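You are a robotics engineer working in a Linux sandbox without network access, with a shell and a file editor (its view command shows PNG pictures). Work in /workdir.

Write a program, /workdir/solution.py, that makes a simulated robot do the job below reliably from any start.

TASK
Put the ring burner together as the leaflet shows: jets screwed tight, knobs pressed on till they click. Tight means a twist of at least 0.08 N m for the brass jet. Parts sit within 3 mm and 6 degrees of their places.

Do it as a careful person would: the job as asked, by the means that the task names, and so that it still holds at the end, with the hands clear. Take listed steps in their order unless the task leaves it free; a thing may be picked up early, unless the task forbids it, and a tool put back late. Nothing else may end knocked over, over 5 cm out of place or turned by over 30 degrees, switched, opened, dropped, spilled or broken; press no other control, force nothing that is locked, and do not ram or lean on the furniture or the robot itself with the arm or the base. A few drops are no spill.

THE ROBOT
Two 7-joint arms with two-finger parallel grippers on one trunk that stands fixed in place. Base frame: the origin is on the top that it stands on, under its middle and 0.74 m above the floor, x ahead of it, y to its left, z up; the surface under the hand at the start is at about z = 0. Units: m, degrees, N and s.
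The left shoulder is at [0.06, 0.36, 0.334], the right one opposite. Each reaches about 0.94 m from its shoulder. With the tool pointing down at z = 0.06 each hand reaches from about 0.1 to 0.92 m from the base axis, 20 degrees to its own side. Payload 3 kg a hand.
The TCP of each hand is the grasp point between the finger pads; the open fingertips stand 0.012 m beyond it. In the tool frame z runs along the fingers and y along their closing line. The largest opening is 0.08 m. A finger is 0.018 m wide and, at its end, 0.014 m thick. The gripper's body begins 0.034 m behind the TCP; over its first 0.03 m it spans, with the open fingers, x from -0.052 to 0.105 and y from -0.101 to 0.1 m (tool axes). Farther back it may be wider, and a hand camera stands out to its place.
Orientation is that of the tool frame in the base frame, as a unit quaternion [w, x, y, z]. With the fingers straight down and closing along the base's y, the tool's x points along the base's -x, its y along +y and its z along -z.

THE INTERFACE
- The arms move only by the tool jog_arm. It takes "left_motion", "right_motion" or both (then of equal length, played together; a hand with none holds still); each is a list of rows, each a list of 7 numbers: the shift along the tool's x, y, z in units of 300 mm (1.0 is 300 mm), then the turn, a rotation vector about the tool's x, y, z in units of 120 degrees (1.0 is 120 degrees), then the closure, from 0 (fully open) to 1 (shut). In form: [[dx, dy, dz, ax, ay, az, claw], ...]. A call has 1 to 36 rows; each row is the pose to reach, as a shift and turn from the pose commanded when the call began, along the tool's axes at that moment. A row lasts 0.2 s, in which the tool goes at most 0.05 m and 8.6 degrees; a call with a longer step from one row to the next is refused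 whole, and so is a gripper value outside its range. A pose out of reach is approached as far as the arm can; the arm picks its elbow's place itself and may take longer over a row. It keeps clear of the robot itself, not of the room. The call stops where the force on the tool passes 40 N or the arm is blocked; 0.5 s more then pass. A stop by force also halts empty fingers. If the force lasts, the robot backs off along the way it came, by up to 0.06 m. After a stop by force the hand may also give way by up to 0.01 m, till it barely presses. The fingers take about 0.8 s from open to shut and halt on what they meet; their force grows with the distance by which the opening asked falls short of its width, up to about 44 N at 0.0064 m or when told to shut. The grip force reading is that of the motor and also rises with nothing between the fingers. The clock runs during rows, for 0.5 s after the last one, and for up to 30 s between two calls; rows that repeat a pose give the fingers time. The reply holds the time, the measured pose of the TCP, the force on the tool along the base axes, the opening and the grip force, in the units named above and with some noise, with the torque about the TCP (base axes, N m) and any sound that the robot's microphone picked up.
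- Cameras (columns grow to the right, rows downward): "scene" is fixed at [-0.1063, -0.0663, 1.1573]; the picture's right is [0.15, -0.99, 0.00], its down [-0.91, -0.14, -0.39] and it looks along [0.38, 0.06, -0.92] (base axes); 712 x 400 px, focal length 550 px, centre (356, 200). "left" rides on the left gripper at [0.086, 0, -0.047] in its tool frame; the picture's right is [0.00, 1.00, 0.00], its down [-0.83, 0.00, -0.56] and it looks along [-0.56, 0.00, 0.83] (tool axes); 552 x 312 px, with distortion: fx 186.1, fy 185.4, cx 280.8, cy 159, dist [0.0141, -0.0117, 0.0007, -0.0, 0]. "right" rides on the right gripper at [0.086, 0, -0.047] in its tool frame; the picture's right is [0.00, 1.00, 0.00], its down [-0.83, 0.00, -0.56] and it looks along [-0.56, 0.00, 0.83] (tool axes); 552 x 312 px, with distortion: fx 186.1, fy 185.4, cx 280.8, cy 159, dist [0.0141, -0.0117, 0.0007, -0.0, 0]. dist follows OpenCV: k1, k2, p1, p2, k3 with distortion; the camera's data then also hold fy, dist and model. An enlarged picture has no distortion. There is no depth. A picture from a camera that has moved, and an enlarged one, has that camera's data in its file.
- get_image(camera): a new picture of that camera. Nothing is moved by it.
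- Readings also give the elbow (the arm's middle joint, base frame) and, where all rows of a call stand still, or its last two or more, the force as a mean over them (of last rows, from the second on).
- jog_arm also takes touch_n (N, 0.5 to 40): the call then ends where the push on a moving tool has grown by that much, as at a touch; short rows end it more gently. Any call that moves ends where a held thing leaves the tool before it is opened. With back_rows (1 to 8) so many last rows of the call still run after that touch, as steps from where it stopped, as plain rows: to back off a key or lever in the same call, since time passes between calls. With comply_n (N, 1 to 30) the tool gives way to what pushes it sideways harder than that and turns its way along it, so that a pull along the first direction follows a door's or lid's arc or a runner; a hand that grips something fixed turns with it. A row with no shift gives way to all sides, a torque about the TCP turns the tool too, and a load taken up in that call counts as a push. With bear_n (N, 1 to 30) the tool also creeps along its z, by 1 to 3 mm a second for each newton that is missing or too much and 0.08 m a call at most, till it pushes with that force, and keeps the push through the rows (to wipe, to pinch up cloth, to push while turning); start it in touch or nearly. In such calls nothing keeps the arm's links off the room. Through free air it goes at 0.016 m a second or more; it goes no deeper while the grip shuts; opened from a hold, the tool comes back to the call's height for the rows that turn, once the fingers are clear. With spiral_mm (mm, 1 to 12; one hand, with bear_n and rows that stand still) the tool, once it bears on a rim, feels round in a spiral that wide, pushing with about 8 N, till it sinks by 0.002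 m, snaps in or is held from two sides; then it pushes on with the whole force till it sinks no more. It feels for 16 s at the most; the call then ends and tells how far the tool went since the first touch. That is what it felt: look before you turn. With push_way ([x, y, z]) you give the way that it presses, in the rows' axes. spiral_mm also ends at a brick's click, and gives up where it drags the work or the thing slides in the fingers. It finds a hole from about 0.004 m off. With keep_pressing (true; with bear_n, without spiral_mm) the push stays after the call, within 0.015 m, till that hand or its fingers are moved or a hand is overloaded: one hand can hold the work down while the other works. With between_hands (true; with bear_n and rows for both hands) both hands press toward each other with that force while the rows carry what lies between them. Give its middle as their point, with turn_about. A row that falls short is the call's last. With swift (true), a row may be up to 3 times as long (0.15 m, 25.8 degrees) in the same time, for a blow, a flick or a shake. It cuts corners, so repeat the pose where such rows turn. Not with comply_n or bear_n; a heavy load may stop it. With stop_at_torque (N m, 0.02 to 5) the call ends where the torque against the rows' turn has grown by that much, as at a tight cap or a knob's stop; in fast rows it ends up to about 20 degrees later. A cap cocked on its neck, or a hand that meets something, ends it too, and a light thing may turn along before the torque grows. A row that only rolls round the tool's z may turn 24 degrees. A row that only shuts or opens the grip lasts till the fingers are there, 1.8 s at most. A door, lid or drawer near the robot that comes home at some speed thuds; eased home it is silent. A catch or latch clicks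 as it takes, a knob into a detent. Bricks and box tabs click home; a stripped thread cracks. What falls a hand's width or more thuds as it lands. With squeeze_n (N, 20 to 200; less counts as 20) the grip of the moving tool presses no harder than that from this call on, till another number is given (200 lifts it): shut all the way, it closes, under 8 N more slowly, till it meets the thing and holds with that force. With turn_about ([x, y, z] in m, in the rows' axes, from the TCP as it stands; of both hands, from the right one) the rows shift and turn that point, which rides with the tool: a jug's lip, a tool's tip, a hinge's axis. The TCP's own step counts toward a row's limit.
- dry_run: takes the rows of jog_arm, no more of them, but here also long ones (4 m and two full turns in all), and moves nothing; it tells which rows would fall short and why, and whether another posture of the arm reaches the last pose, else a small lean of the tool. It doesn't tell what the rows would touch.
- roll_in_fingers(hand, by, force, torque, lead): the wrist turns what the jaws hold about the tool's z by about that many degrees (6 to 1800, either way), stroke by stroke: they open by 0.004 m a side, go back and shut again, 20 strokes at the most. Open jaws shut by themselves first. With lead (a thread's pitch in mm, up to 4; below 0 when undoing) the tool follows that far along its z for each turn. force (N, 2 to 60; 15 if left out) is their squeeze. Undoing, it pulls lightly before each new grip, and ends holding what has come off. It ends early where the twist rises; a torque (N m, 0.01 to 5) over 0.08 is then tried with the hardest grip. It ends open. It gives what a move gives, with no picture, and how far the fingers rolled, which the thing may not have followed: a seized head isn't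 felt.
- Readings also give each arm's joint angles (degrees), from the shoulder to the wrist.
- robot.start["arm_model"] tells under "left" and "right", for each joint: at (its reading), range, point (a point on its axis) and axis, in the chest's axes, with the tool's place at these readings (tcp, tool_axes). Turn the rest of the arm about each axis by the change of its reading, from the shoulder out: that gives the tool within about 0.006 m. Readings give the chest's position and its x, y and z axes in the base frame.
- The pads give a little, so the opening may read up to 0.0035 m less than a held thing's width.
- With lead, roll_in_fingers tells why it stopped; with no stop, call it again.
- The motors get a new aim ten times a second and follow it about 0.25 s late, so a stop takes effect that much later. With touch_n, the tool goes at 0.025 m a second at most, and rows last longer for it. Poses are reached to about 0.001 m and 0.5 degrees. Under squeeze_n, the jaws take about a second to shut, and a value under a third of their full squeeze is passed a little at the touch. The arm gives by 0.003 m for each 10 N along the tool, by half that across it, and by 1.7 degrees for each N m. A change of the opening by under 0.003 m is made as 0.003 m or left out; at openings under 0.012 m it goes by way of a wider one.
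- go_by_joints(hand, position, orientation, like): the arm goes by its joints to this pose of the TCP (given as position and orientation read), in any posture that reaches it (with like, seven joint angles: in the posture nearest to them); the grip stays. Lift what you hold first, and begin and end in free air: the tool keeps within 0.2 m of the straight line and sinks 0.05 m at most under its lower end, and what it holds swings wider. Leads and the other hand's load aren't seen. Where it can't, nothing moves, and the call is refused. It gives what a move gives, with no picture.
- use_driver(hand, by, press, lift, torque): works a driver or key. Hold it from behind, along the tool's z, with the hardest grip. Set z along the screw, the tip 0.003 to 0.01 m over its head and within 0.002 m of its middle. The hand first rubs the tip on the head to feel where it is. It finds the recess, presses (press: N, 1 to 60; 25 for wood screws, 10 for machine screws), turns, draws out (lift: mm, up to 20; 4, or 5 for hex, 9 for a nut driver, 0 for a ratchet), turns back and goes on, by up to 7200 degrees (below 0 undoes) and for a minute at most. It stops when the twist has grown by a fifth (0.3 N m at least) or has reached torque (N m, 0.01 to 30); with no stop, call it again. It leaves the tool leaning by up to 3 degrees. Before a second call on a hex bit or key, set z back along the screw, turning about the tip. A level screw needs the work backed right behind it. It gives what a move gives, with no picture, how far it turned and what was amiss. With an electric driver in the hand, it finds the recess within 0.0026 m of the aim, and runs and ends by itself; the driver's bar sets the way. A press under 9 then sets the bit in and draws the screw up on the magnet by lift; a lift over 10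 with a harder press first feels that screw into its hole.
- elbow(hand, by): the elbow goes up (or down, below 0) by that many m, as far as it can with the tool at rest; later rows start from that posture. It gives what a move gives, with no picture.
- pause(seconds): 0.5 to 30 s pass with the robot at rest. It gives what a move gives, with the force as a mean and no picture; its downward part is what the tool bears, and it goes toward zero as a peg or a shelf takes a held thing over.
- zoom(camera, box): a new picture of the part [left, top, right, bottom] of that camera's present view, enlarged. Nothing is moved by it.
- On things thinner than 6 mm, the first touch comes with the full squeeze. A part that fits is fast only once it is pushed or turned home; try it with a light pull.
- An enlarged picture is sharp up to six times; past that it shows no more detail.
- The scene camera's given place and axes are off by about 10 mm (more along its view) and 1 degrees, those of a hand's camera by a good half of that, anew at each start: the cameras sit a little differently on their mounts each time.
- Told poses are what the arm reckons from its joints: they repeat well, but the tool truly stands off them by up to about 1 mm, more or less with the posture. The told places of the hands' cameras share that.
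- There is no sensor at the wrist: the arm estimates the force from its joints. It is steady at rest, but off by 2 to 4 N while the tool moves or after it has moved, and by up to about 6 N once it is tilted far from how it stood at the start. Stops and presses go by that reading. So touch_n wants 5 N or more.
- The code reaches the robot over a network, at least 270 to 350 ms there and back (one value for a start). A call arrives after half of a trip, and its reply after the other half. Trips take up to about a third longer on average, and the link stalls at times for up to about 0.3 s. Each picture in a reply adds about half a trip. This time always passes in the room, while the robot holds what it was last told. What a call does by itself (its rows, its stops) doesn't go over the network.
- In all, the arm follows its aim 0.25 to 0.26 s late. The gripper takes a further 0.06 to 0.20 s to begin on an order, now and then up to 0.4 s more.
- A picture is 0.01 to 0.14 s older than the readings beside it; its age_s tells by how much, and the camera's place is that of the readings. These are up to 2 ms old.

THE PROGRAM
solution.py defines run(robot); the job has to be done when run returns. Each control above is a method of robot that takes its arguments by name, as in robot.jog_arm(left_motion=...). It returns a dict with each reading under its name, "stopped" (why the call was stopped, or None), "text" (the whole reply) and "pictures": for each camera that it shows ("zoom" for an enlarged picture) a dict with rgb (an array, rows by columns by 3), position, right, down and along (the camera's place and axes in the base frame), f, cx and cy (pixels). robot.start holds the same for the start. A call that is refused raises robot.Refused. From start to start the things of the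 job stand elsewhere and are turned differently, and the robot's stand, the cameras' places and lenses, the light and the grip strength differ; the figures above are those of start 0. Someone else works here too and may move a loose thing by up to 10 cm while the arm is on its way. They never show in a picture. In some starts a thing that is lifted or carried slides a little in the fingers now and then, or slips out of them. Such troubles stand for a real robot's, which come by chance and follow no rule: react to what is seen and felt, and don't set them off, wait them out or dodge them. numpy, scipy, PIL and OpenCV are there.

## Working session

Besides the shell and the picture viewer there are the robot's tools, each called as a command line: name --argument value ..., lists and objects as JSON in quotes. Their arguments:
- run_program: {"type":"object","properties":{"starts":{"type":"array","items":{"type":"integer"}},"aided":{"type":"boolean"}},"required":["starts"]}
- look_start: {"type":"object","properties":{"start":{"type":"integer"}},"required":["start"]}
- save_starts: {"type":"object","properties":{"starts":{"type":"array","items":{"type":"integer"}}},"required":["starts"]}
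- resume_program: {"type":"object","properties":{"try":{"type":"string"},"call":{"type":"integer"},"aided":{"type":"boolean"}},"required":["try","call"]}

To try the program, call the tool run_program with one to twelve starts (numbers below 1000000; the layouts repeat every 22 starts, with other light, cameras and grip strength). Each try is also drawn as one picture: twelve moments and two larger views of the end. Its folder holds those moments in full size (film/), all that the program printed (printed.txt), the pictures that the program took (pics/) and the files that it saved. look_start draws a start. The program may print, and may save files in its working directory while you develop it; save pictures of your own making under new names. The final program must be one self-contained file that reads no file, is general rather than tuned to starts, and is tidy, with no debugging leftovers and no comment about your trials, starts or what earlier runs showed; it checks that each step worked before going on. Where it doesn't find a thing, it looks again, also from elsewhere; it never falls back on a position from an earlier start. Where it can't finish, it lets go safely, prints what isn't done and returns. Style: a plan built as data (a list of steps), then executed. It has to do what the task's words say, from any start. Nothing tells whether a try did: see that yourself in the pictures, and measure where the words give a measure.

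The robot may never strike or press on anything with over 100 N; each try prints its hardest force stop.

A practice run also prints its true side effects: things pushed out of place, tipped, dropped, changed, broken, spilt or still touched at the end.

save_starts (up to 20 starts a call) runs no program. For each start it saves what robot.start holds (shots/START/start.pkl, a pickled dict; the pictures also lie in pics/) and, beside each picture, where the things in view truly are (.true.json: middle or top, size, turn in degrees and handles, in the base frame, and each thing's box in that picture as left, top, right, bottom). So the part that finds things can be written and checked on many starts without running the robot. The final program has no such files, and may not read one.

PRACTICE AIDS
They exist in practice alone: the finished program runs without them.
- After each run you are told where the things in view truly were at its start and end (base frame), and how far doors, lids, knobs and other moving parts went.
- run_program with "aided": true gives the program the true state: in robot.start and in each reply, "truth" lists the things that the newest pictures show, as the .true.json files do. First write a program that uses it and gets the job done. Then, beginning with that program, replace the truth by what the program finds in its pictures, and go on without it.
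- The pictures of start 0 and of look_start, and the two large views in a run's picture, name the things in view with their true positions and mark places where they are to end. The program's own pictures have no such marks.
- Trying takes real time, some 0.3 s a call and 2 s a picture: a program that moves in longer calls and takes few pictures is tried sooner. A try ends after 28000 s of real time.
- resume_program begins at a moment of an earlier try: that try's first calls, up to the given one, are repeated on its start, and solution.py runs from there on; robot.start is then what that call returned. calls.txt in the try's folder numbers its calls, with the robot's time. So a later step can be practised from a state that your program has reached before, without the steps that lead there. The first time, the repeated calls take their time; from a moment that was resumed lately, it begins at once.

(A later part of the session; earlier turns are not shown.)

run_program --starts '[58,102,99,121,109,131,82,111,118,106,120,114]' --aided true

```text
start 58: the program ran to its end; ended at 1890 s after 744 calls; force stops 0; side effects: none; picture: runs/028_start58/film.png
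truly, at the start (base frame, m): burner frame middle [0.362, -0.235, 0.041], turned -90.0 degrees; mixing tube middle [0.154, 0.078, 0.032], turned 85.0 degrees; copper air collar middle [0.128, -0.14, 0.009], turned -21.0 degrees; mixing tube middle [0.231, 0.059, 0.042], turned 23.0 degrees; copper air collar middle [0.145, 0.171, 0.009], turned -160.0 degrees; mixing tube middle [0.161, -0.026, 0.032], turned 166.0 degrees; copper air collar middle [0.217, 0.212, 0.017], turned 167.0 degrees; burner ring middle [0.433, 0.1, 0.019], turned -90.0 degrees; centre burner cup middle [0.295, -0.045, 0.019], turned -90.0 degrees; brass flame ring middle [0.421, -0.687, 0.017], turned -95.0 degrees; brass flame cap middle [0.441, -0.047, 0.019], turned -168.0 degrees; pan support middle [0.27, -0.5, 0.056], turned 0.0 degrees; pan support middle [0.27, -0.548, 0.056], turned 0.0 degrees; pan support middle [0.27, -0.596, 0.056], turned 0.0 degrees; pan support middle [0.27, -0.644, 0.056], turned 0.0 degrees; brass jet middle [0.351, -0.407, 0.018], turned -96.0 degrees
truly, at the end (base frame, m): burner frame middle [0.362, -0.235, 0.041], turned -90.0 degrees; mixing tube middle [0.38, -0.304, 0.062], turned 58.0 degrees; mixing tube middle [0.38, -0.235, 0.062], turned -38.0 degrees; copper air collar middle [0.379, -0.236, 0.043], turned 126.0 degrees; copper air collar middle [0.38, -0.304, 0.043], turned 105.0 degrees; burner ring middle [0.381, -0.236, 0.094], turned -89.0 degrees; centre burner cup middle [0.381, -0.235, 0.094], turned -120.0 degrees; brass flame ring middle [0.381, -0.236, 0.105], turned 86.0 degrees; brass flame cap middle [0.38, -0.236, 0.106], turned -108.0 degrees; pan support middle [0.445, -0.17, 0.091], turned 45.0 degrees; pan support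 middle [0.446, -0.299, 0.091], turned -46.0 degrees; pan support middle [0.315, -0.171, 0.091], turned 135.0 degrees; pan support middle [0.316, -0.3, 0.091], turned -135.0 degrees; brass jet middle [0.38, -0.235, 0.05], turned 9.0 degrees; brass jet middle [0.38, -0.167, 0.05], turned -23.0 degrees; red valve knob middle [0.237, -0.201, 0.057], turned -35.0 degrees
The middle jet is in place.
The right jet is in place.
The left jet is in place.
The middle tube is in place.
The right tube is in place.
The left tube is in place.
The middle collar is in place.
The right collar is in place.
The left collar is in place.
The cup is in place.
The burner ring needs another go: the burner ring is not seen the same way twice.
The burner ring needs another go: the burner ring is not seen the same way twice.
The burner ring is in place.
The flame ring is in place.
The flame cap is in place.
The pan support 1 is in place.
The pan support 2 is in place.
The pan support 3 is in place.
The pan support 4 is in place.
The right knob is in place.
The left knob is in place.
The burner is put together.
real 3525 cpu 531 sim 1890 calls 744

start 102: the program ran to its end; ended at 2316 s after 951 calls; force stops 1, the hardest at 42 N; side effects: none; picture: runs/028_start102/film.png
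truly, at the start (base frame, m): burner frame middle [0.362, -0.235, 0.041], turned -90.0 degrees; mixing tube middle [0.154, 0.078, 0.032], turned 85.0 degrees; copper air collar middle [0.128, -0.14, 0.009], turned -21.0 degrees; mixing tube middle [0.231, 0.059, 0.042], turned 23.0 degrees; copper air collar middle [0.145, 0.171, 0.009], turned -160.0 degrees; mixing tube middle [0.161, -0.026, 0.032], turned 166.0 degrees; copper air collar middle [0.217, 0.212, 0.017], turned 167.0 degrees; burner ring middle [0.433, 0.1, 0.019], turned -90.0 degrees; centre burner cup middle [0.295, -0.045, 0.019], turned -90.0 degrees; brass flame ring middle [0.421, -0.687, 0.017], turned -95.0 degrees; brass flame cap middle [0.441, -0.047, 0.019], turned -168.0 degrees; pan support middle [0.27, -0.5, 0.056], turned 0.0 degrees; pan support middle [0.27, -0.548, 0.056], turned 0.0 degrees; pan support middle [0.27, -0.596, 0.056], turned 0.0 degrees; pan support middle [0.27, -0.644, 0.056], turned 0.0 degrees; brass jet middle [0.351, -0.407, 0.018], turned -96.0 degrees
truly, at the end (base frame, m): burner frame middle [0.362, -0.235, 0.041], turned -90.0 degrees; mixing tube middle [0.381, -0.303, 0.062], turned 57.0 degrees; mixing tube middle [0.381, -0.235, 0.062], turned -37.0 degrees; copper air collar middle [0.381, -0.235, 0.043], turned 144.0 degrees; copper air collar middle [0.38, -0.303, 0.043], turned 117.0 degrees; burner ring middle [0.381, -0.235, 0.094], turned -90.0 degrees; centre burner cup middle [0.381, -0.234, 0.094], turned -88.0 degrees; brass flame ring middle [0.382, -0.235, 0.105], turned 88.0 degrees; brass flame cap middle [0.381, -0.234, 0.106], turned 177.0 degrees; pan support middle [0.445, -0.3, 0.091], turned -44.0 degrees; pan support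 middle [0.316, -0.17, 0.091], turned 135.0 degrees; pan support middle [0.445, -0.17, 0.091], turned 45.0 degrees; pan support middle [0.315, -0.3, 0.091], turned -135.0 degrees; brass jet middle [0.38, -0.303, 0.05], turned -18.0 degrees; brass jet middle [0.38, -0.167, 0.05], turned 12.0 degrees; red valve knob middle [0.237, -0.201, 0.057], turned -36.0 degrees
The middle jet is in place.
The right jet is in place.
The left jet is in place.
The middle tube is in place.
The right tube is in place.
The left tube is in place.
The middle collar is in place.
The right collar is in place.
The left collar needs another go: the collar slipped out of the fingers.
The left collar is in place.
The cup is in place.
The burner ring is in place.
The flame ring is in place.
The flame cap is in place.
The pan support 1 is in place.
The pan support 2 needs another go: the pan support slipped out of the fingers.
The pan support 2 is in place.
The pan support 3 is in place.
The pan support 4 needs another go: the fingers did not get round the pan support.
The pan support 4 needs another go: the fingers can't get at that pan support.
The pan support 4 needs another go: the pan support slipped out of the fingers.
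The pan support 4 is in place.
The right knob is in place.
The left knob is in place.
The burner is put together.
real 4070 cpu 690 sim 2316 calls 951

start 99: the program ran to its end; ended at 1769 s after 808 calls; force stops 0; side effects: none; picture: runs/028_start99/film.png
truly, at the start (base frame, m): burner frame middle [0.362, -0.235, 0.041], turned -90.0 degrees; mixing tube middle [0.296, 0.108, 0.042], turned -174.0 degrees; copper air collar middle [0.144, 0.144, 0.009], turned -165.0 degrees; mixing tube middle [0.213, 0.149, 0.042], turned -140.0 degrees; copper air collar middle [0.161, -0.092, 0.009], turned -16.0 degrees; mixing tube middle [0.229, 0.044, 0.042], turned -138.0 degrees; copper air collar middle [0.13, 0.056, 0.009], turned 90.0 degrees; burner ring middle [0.481, 0.181, 0.019], turned 73.0 degrees; centre burner cup middle [0.236, -0.062, 0.019], turned 6.0 degrees; brass flame ring middle [0.47, -0.616, 0.018], turned -40.0 degrees; brass flame cap middle [0.49, -0.045, 0.019], turned -90.0 degrees; pan support middle [0.27, -0.5, 0.056], turned 0.0 degrees; pan support middle [0.27, -0.548, 0.056], turned 0.0 degrees; pan support middle [0.27, -0.596, 0.056], turned 0.0 degrees; pan support middle [0.27, -0.644, 0.056], turned 0.0 degrees; brass jet middle [0.39, -0.42, 0.022], turned -90.0 degrees
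truly, at the end (base frame, m): burner frame middle [0.362, -0.235, 0.041], turned -90.0 degrees; mixing tube middle [0.38, -0.235, 0.062], turned 141.0 degrees; copper air collar middle [0.379, -0.236, 0.043], turned 120.0 degrees; mixing tube middle [0.38, -0.166, 0.062], turned 175.0 degrees; copper air collar middle [0.381, -0.303, 0.043], turned 60.0 degrees; mixing tube middle [0.381, -0.302, 0.062], turned -164.0 degrees; copper air collar middle [0.38, -0.166, 0.043], turned 121.0 degrees; burner ring middle [0.392, -0.234, 0.093], turned 91.0 degrees; centre burner cup middle [0.406, -0.24, 0.072], turned 26.0 degrees; brass flame ring middle [0.488, -0.255, 0.062], turned 54.0 degrees; brass flame cap middle [0.49, -0.045, 0.019], turned -90.0 degrees; pan support middle [0.27, -0.5, 0.056], turned 0.0 degrees; pan support middle [0.27, -0.548, 0.056], turned 0.0 degrees; pan support middle [0.27, -0.596, 0.056], turned 0.0 degrees; pan support middle [0.27, -0.644, 0.056], turned 0.0 degrees; brass jet middle [0.38, -0.235, 0.05], turned -23.0 degrees
The middle jet is in place.
The right jet is in place.
The left jet is in place.
The middle tube is in place.
The right tube needs another go: the tube slipped out of the fingers.
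The right tube is in place.
The left tube is in place.
The middle collar is in place.
The right collar is in place.
The left collar is in place.
The cup is in place.
The burner ring is in place.
The flame ring needs another go: the flame ring slipped out of the fingers.
The flame ring needs another go: no flame ring was found.
The flame ring needs another go: no flame ring was found.
The flame ring needs another go: no flame ring was found.
Stopped: the flame ring could not be fitted.
Not done: flame ring, flame cap, pan support 1, pan support 2, pan support 3, pan support 4, right knob, left knob.
real 3233 cpu 552 sim 1767 calls 808

start 121: the program ran to its end; ended at 1738 s after 711 calls; force stops 0; side effects: none; picture: runs/028_start121/film.png
truly, at the start (base frame, m): burner frame middle [0.362, -0.235, 0.041], turned -90.0 degrees; mixing tube middle [0.296, 0.108, 0.042], turned -174.0 degrees; copper air collar middle [0.144, 0.144, 0.009], turned -165.0 degrees; mixing tube middle [0.213, 0.149, 0.042], turned -140.0 degrees; copper air collar middle [0.161, -0.092, 0.009], turned -16.0 degrees; mixing tube middle [0.229, 0.044, 0.042], turned -138.0 degrees; copper air collar middle [0.13, 0.056, 0.009], turned 90.0 degrees; burner ring middle [0.481, 0.181, 0.019], turned 73.0 degrees; centre burner cup middle [0.236, -0.062, 0.019], turned 6.0 degrees; brass flame ring middle [0.47, -0.616, 0.018], turned -40.0 degrees; brass flame cap middle [0.49, -0.045, 0.019], turned -90.0 degrees; pan support middle [0.27, -0.5, 0.056], turned 0.0 degrees; pan support middle [0.27, -0.548, 0.056], turned 0.0 degrees; pan support middle [0.27, -0.596, 0.056], turned 0.0 degrees; pan support middle [0.27, -0.644, 0.056], turned 0.0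 degrees; brass jet middle [0.39, -0.42, 0.022], turned -90.0 degrees
truly, at the end (base frame, m): burner frame middle [0.362, -0.235, 0.041], turned -90.0 degrees; burner ring middle [0.38, -0.235, 0.094], turned 90.0 degrees; brass flame ring middle [0.381, -0.236, 0.105], turned 65.0 degrees; brass flame cap middle [0.381, -0.236, 0.106], turned -120.0 degrees; pan support middle [0.445, -0.17, 0.091], turned 45.0 degrees; pan support middle [0.445, -0.3, 0.091], turned -45.0 degrees; brass jet middle [0.38, -0.303, 0.05], turned -58.0 degrees; red valve knob middle [0.237, -0.201, 0.057], turned 136.0 degrees; red valve knob middle [0.237, -0.269, 0.057], turned -26.0 degrees; white work board middle [0.36, -0.235, 0.016], turned -90.0 degrees; burner leaflet middle [0.633, -0.235, 0.133], turned -90.0 degrees
The middle jet is in place.
The right jet is in place.
The left jet is in place.
The middle tube is in place.
The right tube is in place.
The left tube is in place.
The middle collar is in place.
The right collar is in place.
The left collar is in place.
The cup is in place.
The burner ring is in place.
The flame ring is in place.
The flame cap is in place.
The pan support 1 is in place.
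The pan support 2 is in place.
The pan support 3 is in place.
The pan support 4 is in place.
The right knob is in place.
The left knob is in place.
The burner is put together.
real 3139 cpu 361 sim 1738 calls 711

start 109: the program ran to its end; ended at 1514 s after 639 calls; force stops 0; side effects: none; picture: runs/028_start109/film.png
truly, at the start (base frame, m): burner frame middle [0.362, -0.085, 0.041], turned -90.0 degrees; mixing tube middle [0.13, 0.179, 0.032], turned -19.0 degrees; copper air collar middle [0.207, 0.34, 0.019], turned 139.0 degrees; mixing tube middle [0.298, 0.232, 0.042], turned -90.0 degrees; copper air collar middle [0.18, 0.245, 0.016], turned -9.0 degrees; mixing tube middle [0.163, 0.054, 0.032], turned -11.0 degrees; copper air collar middle [0.199, 0.161, 0.019], turned 68.0 degrees; burner ring middle [0.433, 0.25, 0.019], turned -90.0 degrees; centre burner cup middle [0.295, 0.105, 0.019], turned -90.0 degrees; brass flame ring middle [0.436, -0.446, 0.018], turned -20.0 degrees; brass flame cap middle [0.376, 0.107, 0.019], turned -16.0 degrees; pan support middle [0.27, -0.35, 0.056], turned 0.0 degrees; pan support middle [0.27, -0.398, 0.056], turned 0.0 degrees; pan support middle [0.27, -0.446, 0.056], turned 0.0 degrees; pan support middle [0.27, -0.494, 0.056], turned 0.0 degrees; brass jet middle [0.492, -0.259, 0.018], turned -142.0 degrees
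truly, at the end (base frame, m): burner frame middle [0.362, -0.085, 0.041], turned -90.0 degrees; mixing tube middle [0.166, 0.253, 0.033], turned -72.0 degrees; copper air collar middle [0.207, 0.34, 0.019], turned 139.0 degrees; mixing tube middle [0.381, -0.153, 0.062], turned -135.0 degrees; copper air collar middle [0.175, 0.25, 0.016], turned 1.0 degrees; mixing tube middle [0.38, -0.085, 0.062], turned -25.0 degrees; copper air collar middle [0.199, 0.161, 0.019], turned 68.0 degrees; burner ring middle [0.433, 0.25, 0.019], turned -90.0 degrees; centre burner cup middle [0.295, 0.105, 0.019], turned -90.0 degrees; brass flame ring middle [0.436, -0.446, 0.018], turned -20.0 degrees; brass flame cap middle [0.376, 0.107, 0.019], turned -16.0 degrees; pan support middle [0.27, -0.35, 0.056], turned 0.0 degrees; pan support middle [0.27, -0.398, 0.056], turned 0.0 degrees; pan support middle [0.27, -0.446, 0.056], turned 0.0 degrees; pan support middle [0.27, -0.494, 0.056], turned 0.0 degrees; brass jet middle [0.38, -0.017, 0.05], turned 0.0 degrees
The middle jet is in place.
The right jet is in place.
The left jet needs another go: the jet slipped out of the fingers.
The left jet is in place.
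The middle tube is in place.
The right tube is in place.
The left tube needs another go: the tube slipped out of the fingers.
The left tube needs another go: no tube was found.
The left tube needs another go: no tube was found.
The left tube needs another go: no tube was found.
Stopped: the left tube could not be fitted.
Not done: left tube, middle collar, right collar, left collar, cup, burner ring, flame ring, flame cap, pan support 1, pan support 2, pan support 3, pan support 4, right knob, left knob.
real 3516 cpu 885 sim 1512 calls 639

start 131: the program ran to its end; ended at 1880 s after 810 calls; force stops 0; side effects: none; picture: runs/028_start131/film.png
truly, at the start (base frame, m): burner frame middle [0.362, -0.085, 0.041], turned -90.0 degrees; mixing tube middle [0.13, 0.179, 0.032], turned -19.0 degrees; copper air collar middle [0.207, 0.34, 0.019], turned 139.0 degrees; mixing tube middle [0.298, 0.232, 0.042], turned -90.0 degrees; copper air collar middle [0.18, 0.245, 0.016], turned -9.0 degrees; mixing tube middle [0.163, 0.054, 0.032], turned -11.0 degrees; copper air collar middle [0.199, 0.161, 0.019], turned 68.0 degrees; burner ring middle [0.433, 0.25, 0.019], turned -90.0 degrees; centre burner cup middle [0.295, 0.105, 0.019], turned -90.0 degrees; brass flame ring middle [0.436, -0.446, 0.018], turned -20.0 degrees; brass flame cap middle [0.376, 0.107, 0.019], turned -16.0 degrees; pan support middle [0.27, -0.35, 0.056], turned 0.0 degrees; pan support middle [0.27, -0.398, 0.056], turned 0.0 degrees; pan support middle [0.27, -0.446, 0.056], turned 0.0 degrees; pan support middle [0.27, -0.494, 0.056], turned 0.0 degrees; brass jet middle [0.492, -0.259, 0.018], turned -142.0 degrees
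truly, at the end (base frame, m): burner frame middle [0.362, -0.085, 0.041], turned -90.0 degrees; copper air collar middle [0.381, -0.154, 0.043], turned 145.0 degrees; copper air collar middle [0.38, -0.017, 0.043], turned -81.0 degrees; mixing tube middle [0.381, -0.153, 0.062], turned -102.0 degrees; copper air collar middle [0.38, -0.086, 0.043], turned 24.0 degrees; burner ring middle [0.381, -0.085, 0.094], turned -90.0 degrees; centre burner cup middle [0.38, -0.084, 0.094], turned -120.0 degrees; brass flame ring middle [0.381, -0.085, 0.105], turned 26.0 degrees; brass flame cap middle [0.38, -0.083, 0.106], turned -116.0 degrees; pan support middle [0.315, -0.021, 0.091], turned 135.0 degrees; pan support middle [0.316, -0.15, 0.091], turned -135.0 degrees; pan support middle [0.445, -0.02, 0.091], turned 45.0 degrees; pan support middle [0.445, -0.15, 0.091], turned -45.0 degrees; brass jet middle [0.38, -0.017, 0.05], turned 0.0 degrees; brass jet middle [0.38, -0.153, 0.05], turned -72.0 degrees; red valve knob middle [0.237, -0.119, 0.057], turned -6.0 degrees
The middle jet is in place.
The right jet needs another go: the jet slipped out of the fingers.
The right jet is in place.
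The left jet is in place.
The middle tube is in place.
The right tube is in place.
The left tube is in place.
The middle collar is in place.
The right collar is in place.
The left collar is in place.
The cup is in place.
The burner ring is in place.
The flame ring is in place.
The flame cap is in place.
The pan support 1 is in place.
The pan support 2 is in place.
The pan support 3 is in place.
The pan support 4 is in place.
The right knob is in place.
The left knob needs another go: the fingers can't get at a knob.
The left knob is in place.
The burner is put together.
real 3539 cpu 511 sim 1880 calls 810

start 82: the program ran to its end; ended at 1969 s after 833 calls; force stops 1, the hardest at 40 N; side effects: none; picture: runs/028_start82/film.png
truly, at the start (base frame, m): burner frame middle [0.362, -0.135, 0.041], turned -90.0 degrees; mixing tube middle [0.301, 0.129, 0.042], turned 71.0 degrees; copper air collar middle [0.24, 0.219, 0.019], turned 160.0 degrees; mixing tube middle [0.166, 0.287, 0.032], turned -75.0 degrees; copper air collar middle [0.128, 0.112, 0.009], turned 174.0 degrees; mixing tube middle [0.13, 0.199, 0.032], turned -133.0 degrees; copper air collar middle [0.14, 0.005, 0.009], turned -41.0 degrees; burner ring middle [0.433, 0.2, 0.019], turned -90.0 degrees; centre burner cup middle [0.147, -0.188, 0.009], turned -133.0 degrees; brass flame ring middle [0.509, -0.494, 0.018], turned -52.0 degrees; brass flame cap middle [0.475, 0.064, 0.019], turned -7.0 degrees; pan support middle [0.27, -0.4, 0.056], turned 0.0 degrees; pan support middle [0.27, -0.448, 0.056], turned 0.0 degrees; pan support middle [0.27, -0.496, 0.056], turned 0.0 degrees; pan support middle [0.27, -0.544, 0.056], turned 0.0 degrees; brass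 jet middle [0.405, -0.33, 0.019], turned -141.0 degrees
truly, at the end (base frame, m): burner frame middle [0.362, -0.135, 0.041], turned -90.0 degrees; burner ring middle [0.38, -0.136, 0.094], turned 90.0 degrees; brass flame ring middle [0.38, -0.136, 0.105], turned 9.0 degrees; brass flame cap middle [0.38, -0.136, 0.106], turned -27.0 degrees; pan support middle [0.315, -0.2, 0.091], turned -135.0 degrees; pan support middle [0.445, -0.07, 0.091], turned 45.0 degrees; pan support middle [0.445, -0.2, 0.091], turned -44.0 degrees; brass jet middle [0.38, -0.135, 0.05], turned -21.0 degrees; brass jet middle [0.38, -0.067, 0.05], turned 23.0 degrees; red valve knob middle [0.237, -0.169, 0.057], turned 33.0 degrees; red valve knob middle [0.237, -0.101, 0.057], turned 144.0 degrees; white work board middle [0.36, -0.135, 0.016], turned -90.0 degrees; burner leaflet middle [0.633, -0.135, 0.133], turned -90.0 degrees
The middle jet is in place.
The right jet is in place.
The left jet is in place.
The middle tube is in place.
The right tube is in place.
The left tube is in place.
The middle collar needs another go: the fingers did not get round the collar.
The middle collar is in place.
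The right collar is in place.
The left collar is in place.
The cup is in place.
The burner ring is in place.
The flame ring is in place.
The flame cap needs another go: the flame cap slipped out of the fingers.
The flame cap is in place.
The pan support 1 is in place.
The pan support 2 is in place.
The pan support 3 is in place.
The pan support 4 is in place.
The right knob is in place.
The left knob needs another go: the knob slipped out of the fingers.
The left knob is in place.
The burner is put together.
real 3518 cpu 453 sim 1969 calls 833

start 111: the program ran to its end; ended at 1679 s after 677 calls; force stops 0; side effects: none; picture: runs/028_start111/film.png
truly, at the start (base frame, m): burner frame middle [0.362, -0.135, 0.041], turned -90.0 degrees; mixing tube middle [0.154, 0.209, 0.032], turned 74.0 degrees; copper air collar middle [0.259, 0.25, 0.019], turned 86.0 degrees; mixing tube middle [0.22, 0.04, 0.042], turned -83.0 degrees; copper air collar middle [0.126, 0.026, 0.009], turned -132.0 degrees; mixing tube middle [0.235, 0.167, 0.042], turned 172.0 degrees; copper air collar middle [0.148, 0.124, 0.009], turned -68.0 degrees; burner ring middle [0.452, 0.304, 0.019], turned -89.0 degrees; centre burner cup middle [0.305, 0.093, 0.019], turned -94.0 degrees; brass flame ring middle [0.503, -0.501, 0.018], turned -64.0 degrees; brass flame cap middle [0.49, 0.055, 0.019], turned -90.0 degrees; pan support middle [0.27, -0.4, 0.056], turned 0.0 degrees; pan support middle [0.27, -0.448, 0.056], turned 0.0 degrees; pan support middle [0.27, -0.496, 0.056], turned 0.0 degrees; pan support middle [0.27, -0.544, 0.056], turned 0.0 degrees; brass jet middle [0.371, -0.297, 0.019], turned -124.0 degrees
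truly, at the end (base frame, m): burner frame middle [0.362, -0.135, 0.041], turned -90.0 degrees; burner ring middle [0.381, -0.136, 0.094], turned 90.0 degrees; brass flame ring middle [0.38, -0.136, 0.105], turned -4.0 degrees; brass flame cap middle [0.382, -0.133, 0.106], turned -45.0 degrees; pan support middle [0.315, -0.2, 0.091], turned -135.0 degrees; pan support middle [0.445, -0.07, 0.091], turned 45.0 degrees; pan support middle [0.445, -0.2, 0.091], turned -45.0 degrees; brass jet middle [0.38, -0.135, 0.05], turned -56.0 degrees; brass jet middle [0.38, -0.067, 0.05], turned 71.0 degrees; red valve knob middle [0.237, -0.101, 0.057], turned -173.0 degrees; red valve knob middle [0.237, -0.169, 0.057], turned -12.0 degrees; white work board middle [0.36, -0.135, 0.016], turned -90.0 degrees; burner leaflet middle [0.633, -0.135, 0.133], turned -90.0 degrees
The middle jet is in place.
The right jet is in place.
The left jet is in place.
The middle tube is in place.
The right tube is in place.
The left tube is in place.
The middle collar is in place.
The right collar is in place.
The left collar is in place.
The cup is in place.
The burner ring is in place.
The flame ring is in place.
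The flame cap is in place.
The pan support 1 is in place.
The pan support 2 is in place.
The pan support 3 is in place.
The pan support 4 is in place.
The right knob is in place.
The left knob is in place.
The burner is put together.
real 2951 cpu 321 sim 1679 calls 677

start 118: the program ran to its end; ended at 1774 s after 715 calls; force stops 0; side effects: none; picture: runs/028_start118/film.png
truly, at the start (base frame, m): burner frame middle [0.362, -0.135, 0.041], turned -90.0 degrees; mixing tube middle [0.325, 0.25, 0.042], turned -123.0 degrees; copper air collar middle [0.316, 0.176, 0.019], turned -55.0 degrees; mixing tube middle [0.243, 0.195, 0.042], turned -131.0 degrees; copper air collar middle [0.171, -0.067, 0.014], turned -7.0 degrees; mixing tube middle [0.16, 0.135, 0.032], turned 106.0 degrees; copper air collar middle [0.152, 0.047, 0.009], turned 23.0 degrees; burner ring middle [0.523, 0.213, 0.019], turned -3.0 degrees; centre burner cup middle [0.25, 0.086, 0.019], turned -39.0 degrees; brass flame ring middle [0.429, -0.587, 0.017], turned -8.0 degrees; brass flame cap middle [0.49, 0.055, 0.019], turned -90.0 degrees; pan support middle [0.27, -0.4, 0.056], turned 0.0 degrees; pan support middle [0.27, -0.448, 0.056], turned 0.0 degrees; pan support middle [0.27, -0.496, 0.056], turned 0.0 degrees; pan support middle [0.27, -0.544, 0.056], turned 0.0 degrees; brass jet middle [0.442, -0.298, 0.018], turned 138.0 degrees
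truly, at the end (base frame, m): burner frame middle [0.362, -0.135, 0.041], turned -90.0 degrees; burner ring middle [0.38, -0.135, 0.094], turned -91.0 degrees; brass flame ring middle [0.38, -0.135, 0.105], turned -23.0 degrees; brass flame cap middle [0.38, -0.136, 0.106], turned -105.0 degrees; pan support middle [0.315, -0.199, 0.091], turned -134.0 degrees; pan support middle [0.445, -0.07, 0.091], turned 45.0 degrees; pan support middle [0.445, -0.2, 0.091], turned -44.0 degrees; brass jet middle [0.38, -0.203, 0.05], turned 39.0 degrees; red valve knob middle [0.237, -0.101, 0.057], turned 0.0 degrees; red valve knob middle [0.237, -0.169, 0.057], turned -144.0 degrees; white work board middle [0.36, -0.135, 0.016], turned -90.0 degrees; burner leaflet middle [0.633, -0.135, 0.133], turned -90.0 degrees
The middle jet is in place.
The right jet is in place.
The left jet is in place.
The middle tube is in place.
The right tube is in place.
The left tube is in place.
The middle collar is in place.
The right collar is in place.
The left collar is in place.
The cup is in place.
The burner ring is in place.
The flame ring is in place.
The flame cap is in place.
The pan support 1 is in place.
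The pan support 2 is in place.
The pan support 3 is in place.
The pan support 4 is in place.
The right knob is in place.
The left knob is in place.
The burner is put together.
real 3118 cpu 348 sim 1774 calls 715

start 106: the program ran to its end; ended at 1964 s after 777 calls; force stops 0; side effects: none; picture: runs/028_start106/film.png
truly, at the start (base frame, m): burner frame middle [0.362, -0.235, 0.041], turned -90.0 degrees; mixing tube middle [0.305, -0.022, 0.042], turned 106.0 degrees; copper air collar middle [0.193, 0.158, 0.019], turned -122.0 degrees; mixing tube middle [0.299, 0.047, 0.042], turned -87.0 degrees; copper air collar middle [0.133, 0.059, 0.009], turned -68.0 degrees; mixing tube middle [0.168, -0.062, 0.032], turned -45.0 degrees; copper air collar middle [0.168, -0.268, 0.009], turned -80.0 degrees; burner ring middle [0.472, 0.177, 0.019], turned 152.0 degrees; centre burner cup middle [0.158, -0.173, 0.009], turned -80.0 degrees; brass flame ring middle [0.491, -0.618, 0.018], turned -130.0 degrees; brass flame cap middle [0.438, -0.054, 0.019], turned 1.0 degrees; pan support middle [0.27, -0.5, 0.056], turned 0.0 degrees; pan support middle [0.27, -0.548, 0.056], turned 0.0 degrees; pan support middle [0.27, -0.596, 0.056], turned 0.0 degrees; pan support middle [0.27, -0.644, 0.056], turned 0.0 degrees; brass jet middle [0.486, -0.424, 0.018], turned 36.0 degrees
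truly, at the end (base frame, m): burner frame middle [0.362, -0.235, 0.041], turned -90.0 degrees; burner ring middle [0.381, -0.236, 0.094], turned 90.0 degrees; brass flame ring middle [0.381, -0.236, 0.105], turned -40.0 degrees; brass flame cap middle [0.381, -0.237, 0.106], turned -28.0 degrees; pan support middle [0.445, -0.17, 0.091], turned 45.0 degrees; pan support middle [0.445, -0.299, 0.091], turned -45.0 degrees; brass jet middle [0.38, -0.167, 0.05], turned -86.0 degrees; red valve knob middle [0.237, -0.201, 0.057], turned 83.0 degrees; red valve knob middle [0.237, -0.269, 0.057], turned 13.0 degrees; white work board middle [0.36, -0.235, 0.016], turned -90.0 degrees; burner leaflet middle [0.635, -0.21, 0.133], turned -90.0 degrees
The middle jet is in place.
The right jet is in place.
The left jet is in place.
The middle tube is in place.
The right tube is in place.
The left tube is in place.
The middle collar is in place.
The right collar is in place.
The left collar is in place.
The cup is in place.
The burner ring is in place.
The flame ring is in place.
The flame cap is in place.
The pan support 1 is in place.
The pan support 2 is in place.
The pan support 3 is in place.
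The pan support 4 is in place.
The right knob is in place.
The left knob is in place.
The burner is put together.
real 3458 cpu 430 sim 1964 calls 777

start 120: the program ran to its end; ended at 1879 s after 785 calls; force stops 0; side effects: none; picture: runs/028_start120/film.png
truly, at the start (base frame, m): burner frame middle [0.362, -0.235, 0.041], turned -90.0 degrees; mixing tube middle [0.198, 0.027, 0.042], turned -171.0 degrees; copper air collar middle [0.3, 0.184, 0.019], turned 157.0 degrees; mixing tube middle [0.255, 0.098, 0.042], turned 81.0 degrees; copper air collar middle [0.2, -0.065, 0.019], turned -110.0 degrees; mixing tube middle [0.134, -0.074, 0.032], turned 78.0 degrees; copper air collar middle [0.145, 0.098, 0.009], turned 16.0 degrees; burner ring middle [0.496, 0.135, 0.019], turned 113.0 degrees; centre burner cup middle [0.295, -0.045, 0.019], turned -90.0 degrees; brass flame ring middle [0.504, -0.61, 0.018], turned 35.0 degrees; brass flame cap middle [0.433, -0.058, 0.019], turned -170.0 degrees; pan support middle [0.27, -0.5, 0.056], turned 0.0 degrees; pan support middle [0.27, -0.548, 0.056], turned 0.0 degrees; pan support middle [0.27, -0.596, 0.056], turned 0.0 degrees; pan support middle [0.27, -0.644, 0.056], turned 0.0 degrees; brass jet middle [0.478, -0.459, 0.019], turned -63.0 degrees
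truly, at the end (base frame, m): burner frame middle [0.362, -0.235, 0.041], turned -90.0 degrees; burner ring middle [0.38, -0.235, 0.094], turned 90.0 degrees; brass flame ring middle [0.38, -0.235, 0.105], turned 124.0 degrees; brass flame cap middle [0.38, -0.236, 0.106], turned -155.0 degrees; pan support middle [0.445, -0.17, 0.091], turned 45.0 degrees; pan support middle [0.445, -0.3, 0.091], turned -45.0 degrees; brass jet middle [0.38, -0.235, 0.05], turned 101.0 degrees; brass jet middle [0.38, -0.303, 0.05], turned -28.0 degrees; red valve knob middle [0.237, -0.269, 0.057], turned 44.0 degrees; red valve knob middle [0.237, -0.201, 0.057], turned 143.0 degrees; white work board middle [0.36, -0.235, 0.016], turned -90.0 degrees; burner leaflet middle [0.633, -0.235, 0.133], turned -90.0 degrees
The middle jet is in place.
The right jet needs another go: the jet slipped out of the fingers.
The right jet is in place.
The left jet is in place.
The middle tube is in place.
The right tube is in place.
The left tube is in place.
The middle collar is in place.
The right collar is in place.
The left collar is in place.
The cup is in place.
The burner ring is in place.
The flame ring is in place.
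The flame cap is in place.
The pan support 1 is in place.
The pan support 2 is in place.
The pan support 3 is in place.
The pan support 4 is in place.
The right knob is in place.
The left knob is in place.
The burner is put together.
real 3476 cpu 470 sim 1879 calls 785

start 114: the program ran to its end; ended at 2112 s after 820 calls; force stops 0; side effects: none; picture: runs/028_start114/film.png
truly, at the start (base frame, m): burner frame middle [0.361, -0.235, 0.041], turned -90.0 degrees; mixing tube middle [0.15, 0.169, 0.032], turned -83.0 degrees; copper air collar middle [0.287, 0.069, 0.019], turned 9.0 degrees; mixing tube middle [0.228, -0.021, 0.042], turned 178.0 degrees; copper air collar middle [0.237, 0.19, 0.019], turned 93.0 degrees; mixing tube middle [0.147, -0.23, 0.032], turned 23.0 degrees; copper air collar middle [0.143, -0.037, 0.009], turned -176.0 degrees; burner ring middle [0.483, 0.132, 0.019], turned 10.0 degrees; centre burner cup middle [0.195, 0.089, 0.019], turned -146.0 degrees; brass flame ring middle [0.488, -0.592, 0.018], turned -156.0 degrees; brass flame cap middle [0.48, -0.039, 0.019], turned 20.0 degrees; pan support middle [0.269, -0.5, 0.056], turned 0.0 degrees; pan support middle [0.269, -0.548, 0.056], turned 0.0 degrees; pan support middle [0.269, -0.596, 0.056], turned 0.0 degrees; pan support middle [0.269, -0.644, 0.056], turned 0.0 degrees; brass jet middle [0.363, -0.385, 0.019], turned -23.0 degrees
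truly, at the end (base frame, m): burner frame middle [0.362, -0.235, 0.041], turned -90.0 degrees; burner ring middle [0.38, -0.236, 0.094], turned -90.0 degrees; brass flame ring middle [0.381, -0.236, 0.105], turned -66.0 degrees; brass flame cap middle [0.381, -0.235, 0.106], turned -10.0 degrees; pan support middle [0.444, -0.17, 0.091], turned 45.0 degrees; pan support middle [0.445, -0.3, 0.091], turned -45.0 degrees; pan support middle [0.315, -0.3, 0.091], turned -135.0 degrees; brass jet middle [0.38, -0.235, 0.05], turned 53.0 degrees; brass jet middle [0.38, -0.167, 0.05], turned 20.0 degrees; red valve knob middle [0.237, -0.269, 0.057], turned -164.0 degrees; red valve knob middle [0.237, -0.201, 0.057], turned -107.0 degrees; white work board middle [0.36, -0.235, 0.016], turned -90.0 degrees; burner leaflet middle [0.633, -0.235, 0.133], turned -90.0 degrees
The middle jet is in place.
The right jet is in place.
The left jet is in place.
The middle tube is in place.
The right tube is in place.
The left tube is in place.
The middle collar is in place.
The right collar is in place.
The left collar is in place.
The cup is in place.
The burner ring is in place.
The flame ring is in place.
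The flame cap is in place.
The pan support 1 is in place.
The pan support 2 is in place.
The pan support 3 is in place.
The pan support 4 is in place.
The right knob is in place.
The left knob is in place.
The burner is put together.
real 3569 cpu 467 sim 2112 calls 820
```

```bash
cd /workdir; W=170 ./sec 028 99 "flame ring" 60 | cut -c1-200 | head -70; W=170 ./sec 028 109 "left tube" 60 | cut -c1-200 | head -50
```

```text
485 1220.4 > fit_part flame ring
485 1220.4 = plan none
485 1220.4 = plan right cost 3.4 final (488.8 -681.8 27.1) tilt 0 gap 55 q [-36, 23, 0, 130, 0, 27, -52]
486 1239.9 . jog_ l 2 (447.7 -236.1 182.7) t1 F [2, -1, -1] g48.6 
487 1243.2 . go_b l (588.1 122.6 440.6) t13 F [1, -1, 0] g48.6 q36,-5,-12,112,-2,59,-22 off7 
488 1245.1 . go_b l (565.1 575.4 395.6) t10 F [2, 0, 0] g48.6 q22,-10,-42,120,-8,58,-12 off3 
489 1247.8 . go_b l (252.8 838.2 292.7) t2 F [0, 0, 1] g48.6 q11,-14,-77,128,-14,56,-1 off2 
490 1249.0 . jog_ r 1 (251.9 -838.8 292.5) t3 F [0, 0, 0] g54.7 
491 1252.4 . go_b r (489.2 -681.6 181.5) t0 F [1, 0, 0] g54.7 q-35,10,-2,130,0,40,-51 off1 
492 1254.8 . jog_ r 8 (489.1 -681.7 81.8) t0 F [-1, 0, 0] g54.7 
493 1254.8 = spot (470.5 -615.6 10.2) t0.0 err (0.5 0.4 0.1) true tilt 0
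493 1254.8 > grasp
494 1257.0 . jog_ r 1 (488.0 -681.3 81.9) t0 F [-1, 0, 0] g54.7 
496 1260.3 . jog_ r 11 {'touch_n': 10} (488.2 -681.5 27.0) t0 F [0, 0, -1] g54.7 
497 1262.6 . jog_ r 5 (488.1 -681.4 27.2) t0 F [-2, 2, 2] g44.6 
498 1264.6 . jog_ r 6 (488.0 -681.5 62.0) t0 F [-1, 0, -6] g44.6 
499 1266.9 . jog_ r 7 (487.0 -681.9 187.5) t0 F [0, -1, -7] g44.6 
499 1266.9 > bring flame ring
500 1269.6 . go_b r (463.4 -237.8 190.2) t1 F [-1, 0, -1] g0.0 q17,-8,0,152,1,36,-83 off4 the held thing left the tool; the commanded pose is now the measured one the hel
500 1269.6 ! the flame ring slipped out of the fingers
500 1269.6 ! the flame ring slipped out of the fingers
500 1269.6 < cpu fit_part 17
501 1270.6 . jog_ r 1 (463.9 -239.6 190.2) t1 F [-1, -1, -1] g0.0 
501 1270.6 > fit_part flame ring
501 1270.6 > take_stock
502 1274.7 . go_b r (252.8 -838.6 292.7) t2 F [0, 0, 0] g0.0 q13,-17,-78,128,-17,56,1 off1 
503 1276.9 . jog_ l 1 (252.6 838.3 292.5) t2 F [0, 0, -2] g79.6 
504 1280.2 . go_b l (310.9 599.8 292.8) t15 F [0, 0, 1] g79.6 q-41,-26,2,149,-10,68,-35 off1 
509 1285.8 . go_b l (310.4 100.0 292.2) t15 F [1, 0, 1] g79.6 q46,-24,-4,147,9,68,38 off0 
514 1290.1 . go_b l (310.8 -140.4 291.9) t15 F [0, 0, 0] g79.6 q41,9,19,113,11,66,56 off1 
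519 1294.6 . go_b l (595.5 394.4 345.5) t1 F [0, 0, 2] g79.6 q27,-4,-30,121,-3,61,28 off0 
520 1297.0 . go_b l (250.5 839.0 291.7) t2 F [0, -1, 0] g79.6 q13,-17,-79,128,-18,56,1 off2 
521 1299.6 . jog_ r 1 (252.6 -838.7 292.2) t3 F [1, 0, 0] g79.9 
522 1302.9 . go_b r (310.5 -600.3 292.8) t15 F [0, 0, -1] g79.9 q-40,-26,1,149,-10,69,-35 off2 
527 1308.4 . go_b r (239.7 -48.6 276.3) t30 F [2, 1, 0] g79.9 q41,-13,24,138,-8,81,-23 off1 
532 1313.4 . go_b r (310.6 140.0 292.2) t15 F [-1, -1, 0] g79.9 q37,9,24,113,10,67,56 off5 
536 1313.4 > follow_frame
536 1313.4 = frame moved False (380.8 -234.6 10.0) t0.0
537 1347.8 . go_b r (596.2 -394.7 345.4) t1 F [-1, -1, 0] g79.9 q24,-3,-27,120,-2,61,28 off0 
538 1351.1 . go_b r (253.1 -838.6 293.1) t3 F [0, 0, -1] g79.9 q13,-17,-79,128,-17,56,1 off1 
539 1354.0 . go_b l (309.6 530.8 296.2) t30 F [2, -1, 2] g79.6 q-34,-29,-12,152,16,79,40 off0 
544 1358.9 . go_b l (309.6 188.6 296.5) t30 F [0, 0, 1] g79.6 q34,-29,12,152,-16,79,-40 off0 
549 1363.9 . go_b l (309.5 -51.0 296.4) t30 F [0, 2, 1] g79.6 q92,8,-30,113,-10,87,-25 off6 
554 1369.0 . go_b l (559.6 409.7 326.6) t13 F [2, -1, 2] g79.6 q52,-4,-54,121,-13,71,-12 off0 
555 1371.2 . go_b l (251.1 838.2 292.5) t3 F [1, 1, 0] g79.6 q11,-15,-77,128,-15,56,-1 off1 
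556 1375.9 . go_b r (309.7 -690.9 296.4) t30 F [-1, -1, 0] g79.9 q-86,-6,25,128,17,84,23 off2 
561 1380.2 . go_b r (310.1 -470.3 295.9) t30 F [0, -2, 0] g79.9 q-44,-37,5,158,25,81,40 off1 
566 1385.8 . go_b r (309.6 -148.5 296.6) t30 F [0, 0, 0] g79.9 q39,-23,11,146,-16,80,-36 off1 
571 1395.0 . go_b r (474.5 -446.3 314.7) t9 F [-1, 0, 0] g79.9 q25,-19,-33,137,-16,68,-18 off1 
572 1397.3 . go_b r (251.0 -839.2 292.8) t2 F [-1, 0, 0] g79.9 q13,-17,-79,128,-17,56,1 off1 
573 1401.5 . go_b l (419.7 509.2 276.2) t30 F [-2, 2, 0] g79.6 q-21,-26,8,157,-36,48,-79 off1 
578 1405.9 . go_b l (419.8 288.9 276.0) t30 F [0, 2, 0] g79.6 q28,-21,-4,149,-31,68,-50 off0 
583 1410.9 . go_b l (420.1 68.4 275.8) t30 F [-1, 0, 0] g79.6 q75,2,-28,123,-19,78,-35 off18 
588 1415.7 . go_b l (536.6 484.1 308.1) t13 F [0, -1, 1] g79.6 q40,-6,-50,126,-17,67,-18 off3 
589 1418.3 . go_b l (252.7 838.1 292.5) t2 F [0, -2, 0] g79.6 q11,-14,-77,128,-14,56,-1 off2 
590 1421.8 . go_b r (420.0 -488.7 276.5) t30 F [0, 0, 1] g79.9 q-17,-27,7,157,-36,50,-77 off1 
595 1426.3 . go_b r (419.7 -269.1 276.0) t30 F [1, 0, 0] g79.9 q32,-19,-6,147,-30,69,-48 off1 
600 1430.3 . go_b r (419.7 -48.5 276.0) t30 F [0, -1, -1] g79.9 q51,4,-2,120,-19,79,-34 off10 
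604 1430.3 < cpu take_stock 67
604 1430.3 ! no flame ring was found
320 879.3 > fit_part left tube
320 879.3 = plan none
320 879.3 = plan right cost 3.8 final (131.1 178.0 42.1) tilt -0 gap 46 q [58, 24, 23, 128, -18, 31, -55]
321 885.8 . jog_ r 3 (382.1 -151.9 182.9) t1 F [2, 0, -2] g43.2 
322 887.3 . jog_ r 1 (382.0 -151.8 182.6) t1 F [2, 0, -2] g46.2 
323 889.2 . go_b r (129.5 178.3 182.4) t0 F [1, 0, 1] g46.2 q56,13,27,128,-9,41,-61 off2 
324 891.4 . jog_ r 7 (132.1 177.8 96.9) t0 F [2, 0, 1] g46.2 
325 891.4 = spot (129.0 179.4 -0.5) t0.2 err (-0.9 0.3 -1.2) true tilt 0
325 891.4 > grasp
326 893.8 . jog_ r 1 (130.0 179.2 96.1) t1 F [2, -2, 2] g46.2 
328 897.1 . jog_ r 11 {'touch_n': 10} (130.6 179.6 41.3) t1 F [0, 0, 2] g46.2 
329 898.9 . jog_ r 5 (130.7 179.5 41.4) t1 F [0, 0, 3] g35.7 
330 900.9 . jog_ r 6 (130.6 178.8 75.9) t1 F [0, 0, -1] g35.7 
331 902.7 . jog_ r 7 (130.2 179.1 195.1) t1 F [2, 0, 0] g0.0 stopped in row 6 (right hand): the held thing left the tool; the commanded pose is now the measured one heard
331 902.7 ! the tube slipped out of the fingers
332 903.7 . jog_ r 1 (130.1 178.9 195.2) t1 F [1, -1, -1] g0.0 
332 903.7 > fit_part left tube
332 903.7 > take_stock
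333 907.0 . go_b r (595.0 -301.3 297.1) t10 F [1, -1, 0] g0.0 q12,-2,-4,128,-11,49,-32 off19 
334 910.0 . go_b r (251.3 -838.2 292.5) t2 F [0, 0, 2] g0.0 q10,-15,-76,128,-14,56,-1 off2 
335 914.0 . go_b l (310.6 599.9 292.3) t15 F [-1, 2, 0] g80.1 q-40,-26,1,150,-10,68,-35 off2 
340 919.4 . go_b l (310.7 100.0 291.9) t15 F [0, 0, -2] g80.1 q46,-24,-4,148,9,67,38 off0 
345 923.5 . go_b l (310.7 -140.8 292.0) t15 F [-1, 0, -1] g80.1 q41,9,20,113,10,67,56 off1 
350 928.6 . go_b l (596.7 391.2 345.8) t1 F [-1, 0, 0] g80.1 q26,-3,-29,120,-3,62,28 off0 
351 931.7 . go_b l (253.0 838.3 292.5) t3 F [-2, -1, -1] g80.1 q11,-14,-77,128,-14,56,-2 off2 
352 934.2 . jog_ r 1 (251.7 -838.5 292.3) t2 F [1, 0, 0] g80.1 
353 937.5 . go_b r (311.0 -599.6 292.3) t15 F [1, -3, 0] g80.1 q-40,-26,1,150,-10,68,-35 off2 
358 942.8 . go_b r (239.6 -48.5 275.9) t30 F [3, -1, 0] g80.1 q40,-13,25,138,-8,80,-23 off2 
363 947.7 . go_b r (310.8 140.0 292.2) t15 F [2, 0, 0] g80.1 q41,9,19,113,11,67,56 off0 
367 947.7 > follow_frame
367 947.7 = frame moved False (379.9 -84.3 10.0) t0.0
368 982.8 . go_b r (596.1 -391.3 346.5) t1 F [0, -2, 0] g80.1 q27,-4,-30,120,-2,62,28 off0 
369 985.1 . go_b r (251.3 -837.6 292.3) t2 F [1, 0, 0] g80.1 q10,-14,-76,128,-14,56,-1 off2 
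370 988.7 . go_b l (309.8 531.1 296.4) t30 F [0, 1, -1] g80.1 q-34,-29,-12,151,16,79,40 off0 
375 993.6 . go_b l (309.7 189.2 296.6) t30 F [1, 1, -1] g80.1 q34,-29,12,152,-16,79,-40 off0 
380 998.4 . go_b l (309.5 -51.6 296.4) t30 F [-1, 1, -1] g80.1 q94,8,-31,113,-9,87,-25 off4 
385 1003.3 . go_b l (560.0 409.5 326.6) t13 F [-1, 0, 0] g80.1 q54,-4,-55,121,-13,71,-12 off1 
386 1005.5 . go_b l (251.5 837.5 292.7) t3 F [0, 0, 0] g80.1 q10,-15,-76,128,-14,56,-1 off2 
387 1010.2 . go_b r (309.7 -690.8 296.4) t30 F [2, 1, 2] g80.1 q-85,-5,25,128,16,84,24 off2 
392 1014.4 . go_b r (309.9 -470.9 296.2) t30 F [2, -2, 0] g80.1 q-44,-37,4,158,25,81,40 off1 
397 1019.7 . go_b r (309.7 -148.6 296.2) t30 F [1, -1, -1] g80.1 q40,-23,11,146,-16,80,-35 off1 
402 1053.9 . go_b r (474.8 -446.8 314.2) t9 F [2, 1, 0] g80.1 q25,-19,-33,137,-16,68,-18 off0 
403 1056.9 . go_b r (253.5 -838.1 292.3) t2 F [2, 1, 0] g80.1 q13,-17,-79,128,-17,56,1 off1 
404 1061.1 . go_b l (419.5 509.0 276.6) t30 F [0, 1, 0] g80.1 q-21,-26,8,157,-36,48,-79 off1 
409 1065.6 . go_b l (419.7 288.8 276.1) t30 F [-2, 1, -1] g80.1 q28,-20,-4,149,-31,68,-50 off0 
414 1070.3 . go_b l (419.9 69.3 276.0) t30 F [-2, 2, -1] g80.1 q76,2,-30,124,-20,78,-35 off16 
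419 1074.4 . go_b l (535.0 486.3 307.4) t13 F [0, -2, 0] g80.1 q42,-7,-52,126,-18,67,-18 off2 
420 1076.2 . go_b l (250.4 838.7 292.9) t3 F [0, 1, -1] g80.1 q12,-18,-78,128,-18,56,1 off2 
421 1080.4 . go_b r (419.9 -488.7 275.9) t30 F [2, 0, 0] g80.1 q-17,-27,7,157,-36,50,-77 off1 
426 1084.8 . go_b r (419.8 -268.9 276.0) t30 F [0, -1, -1] g80.1 q32,-19,-6,148,-30,69,-47 off1 
```

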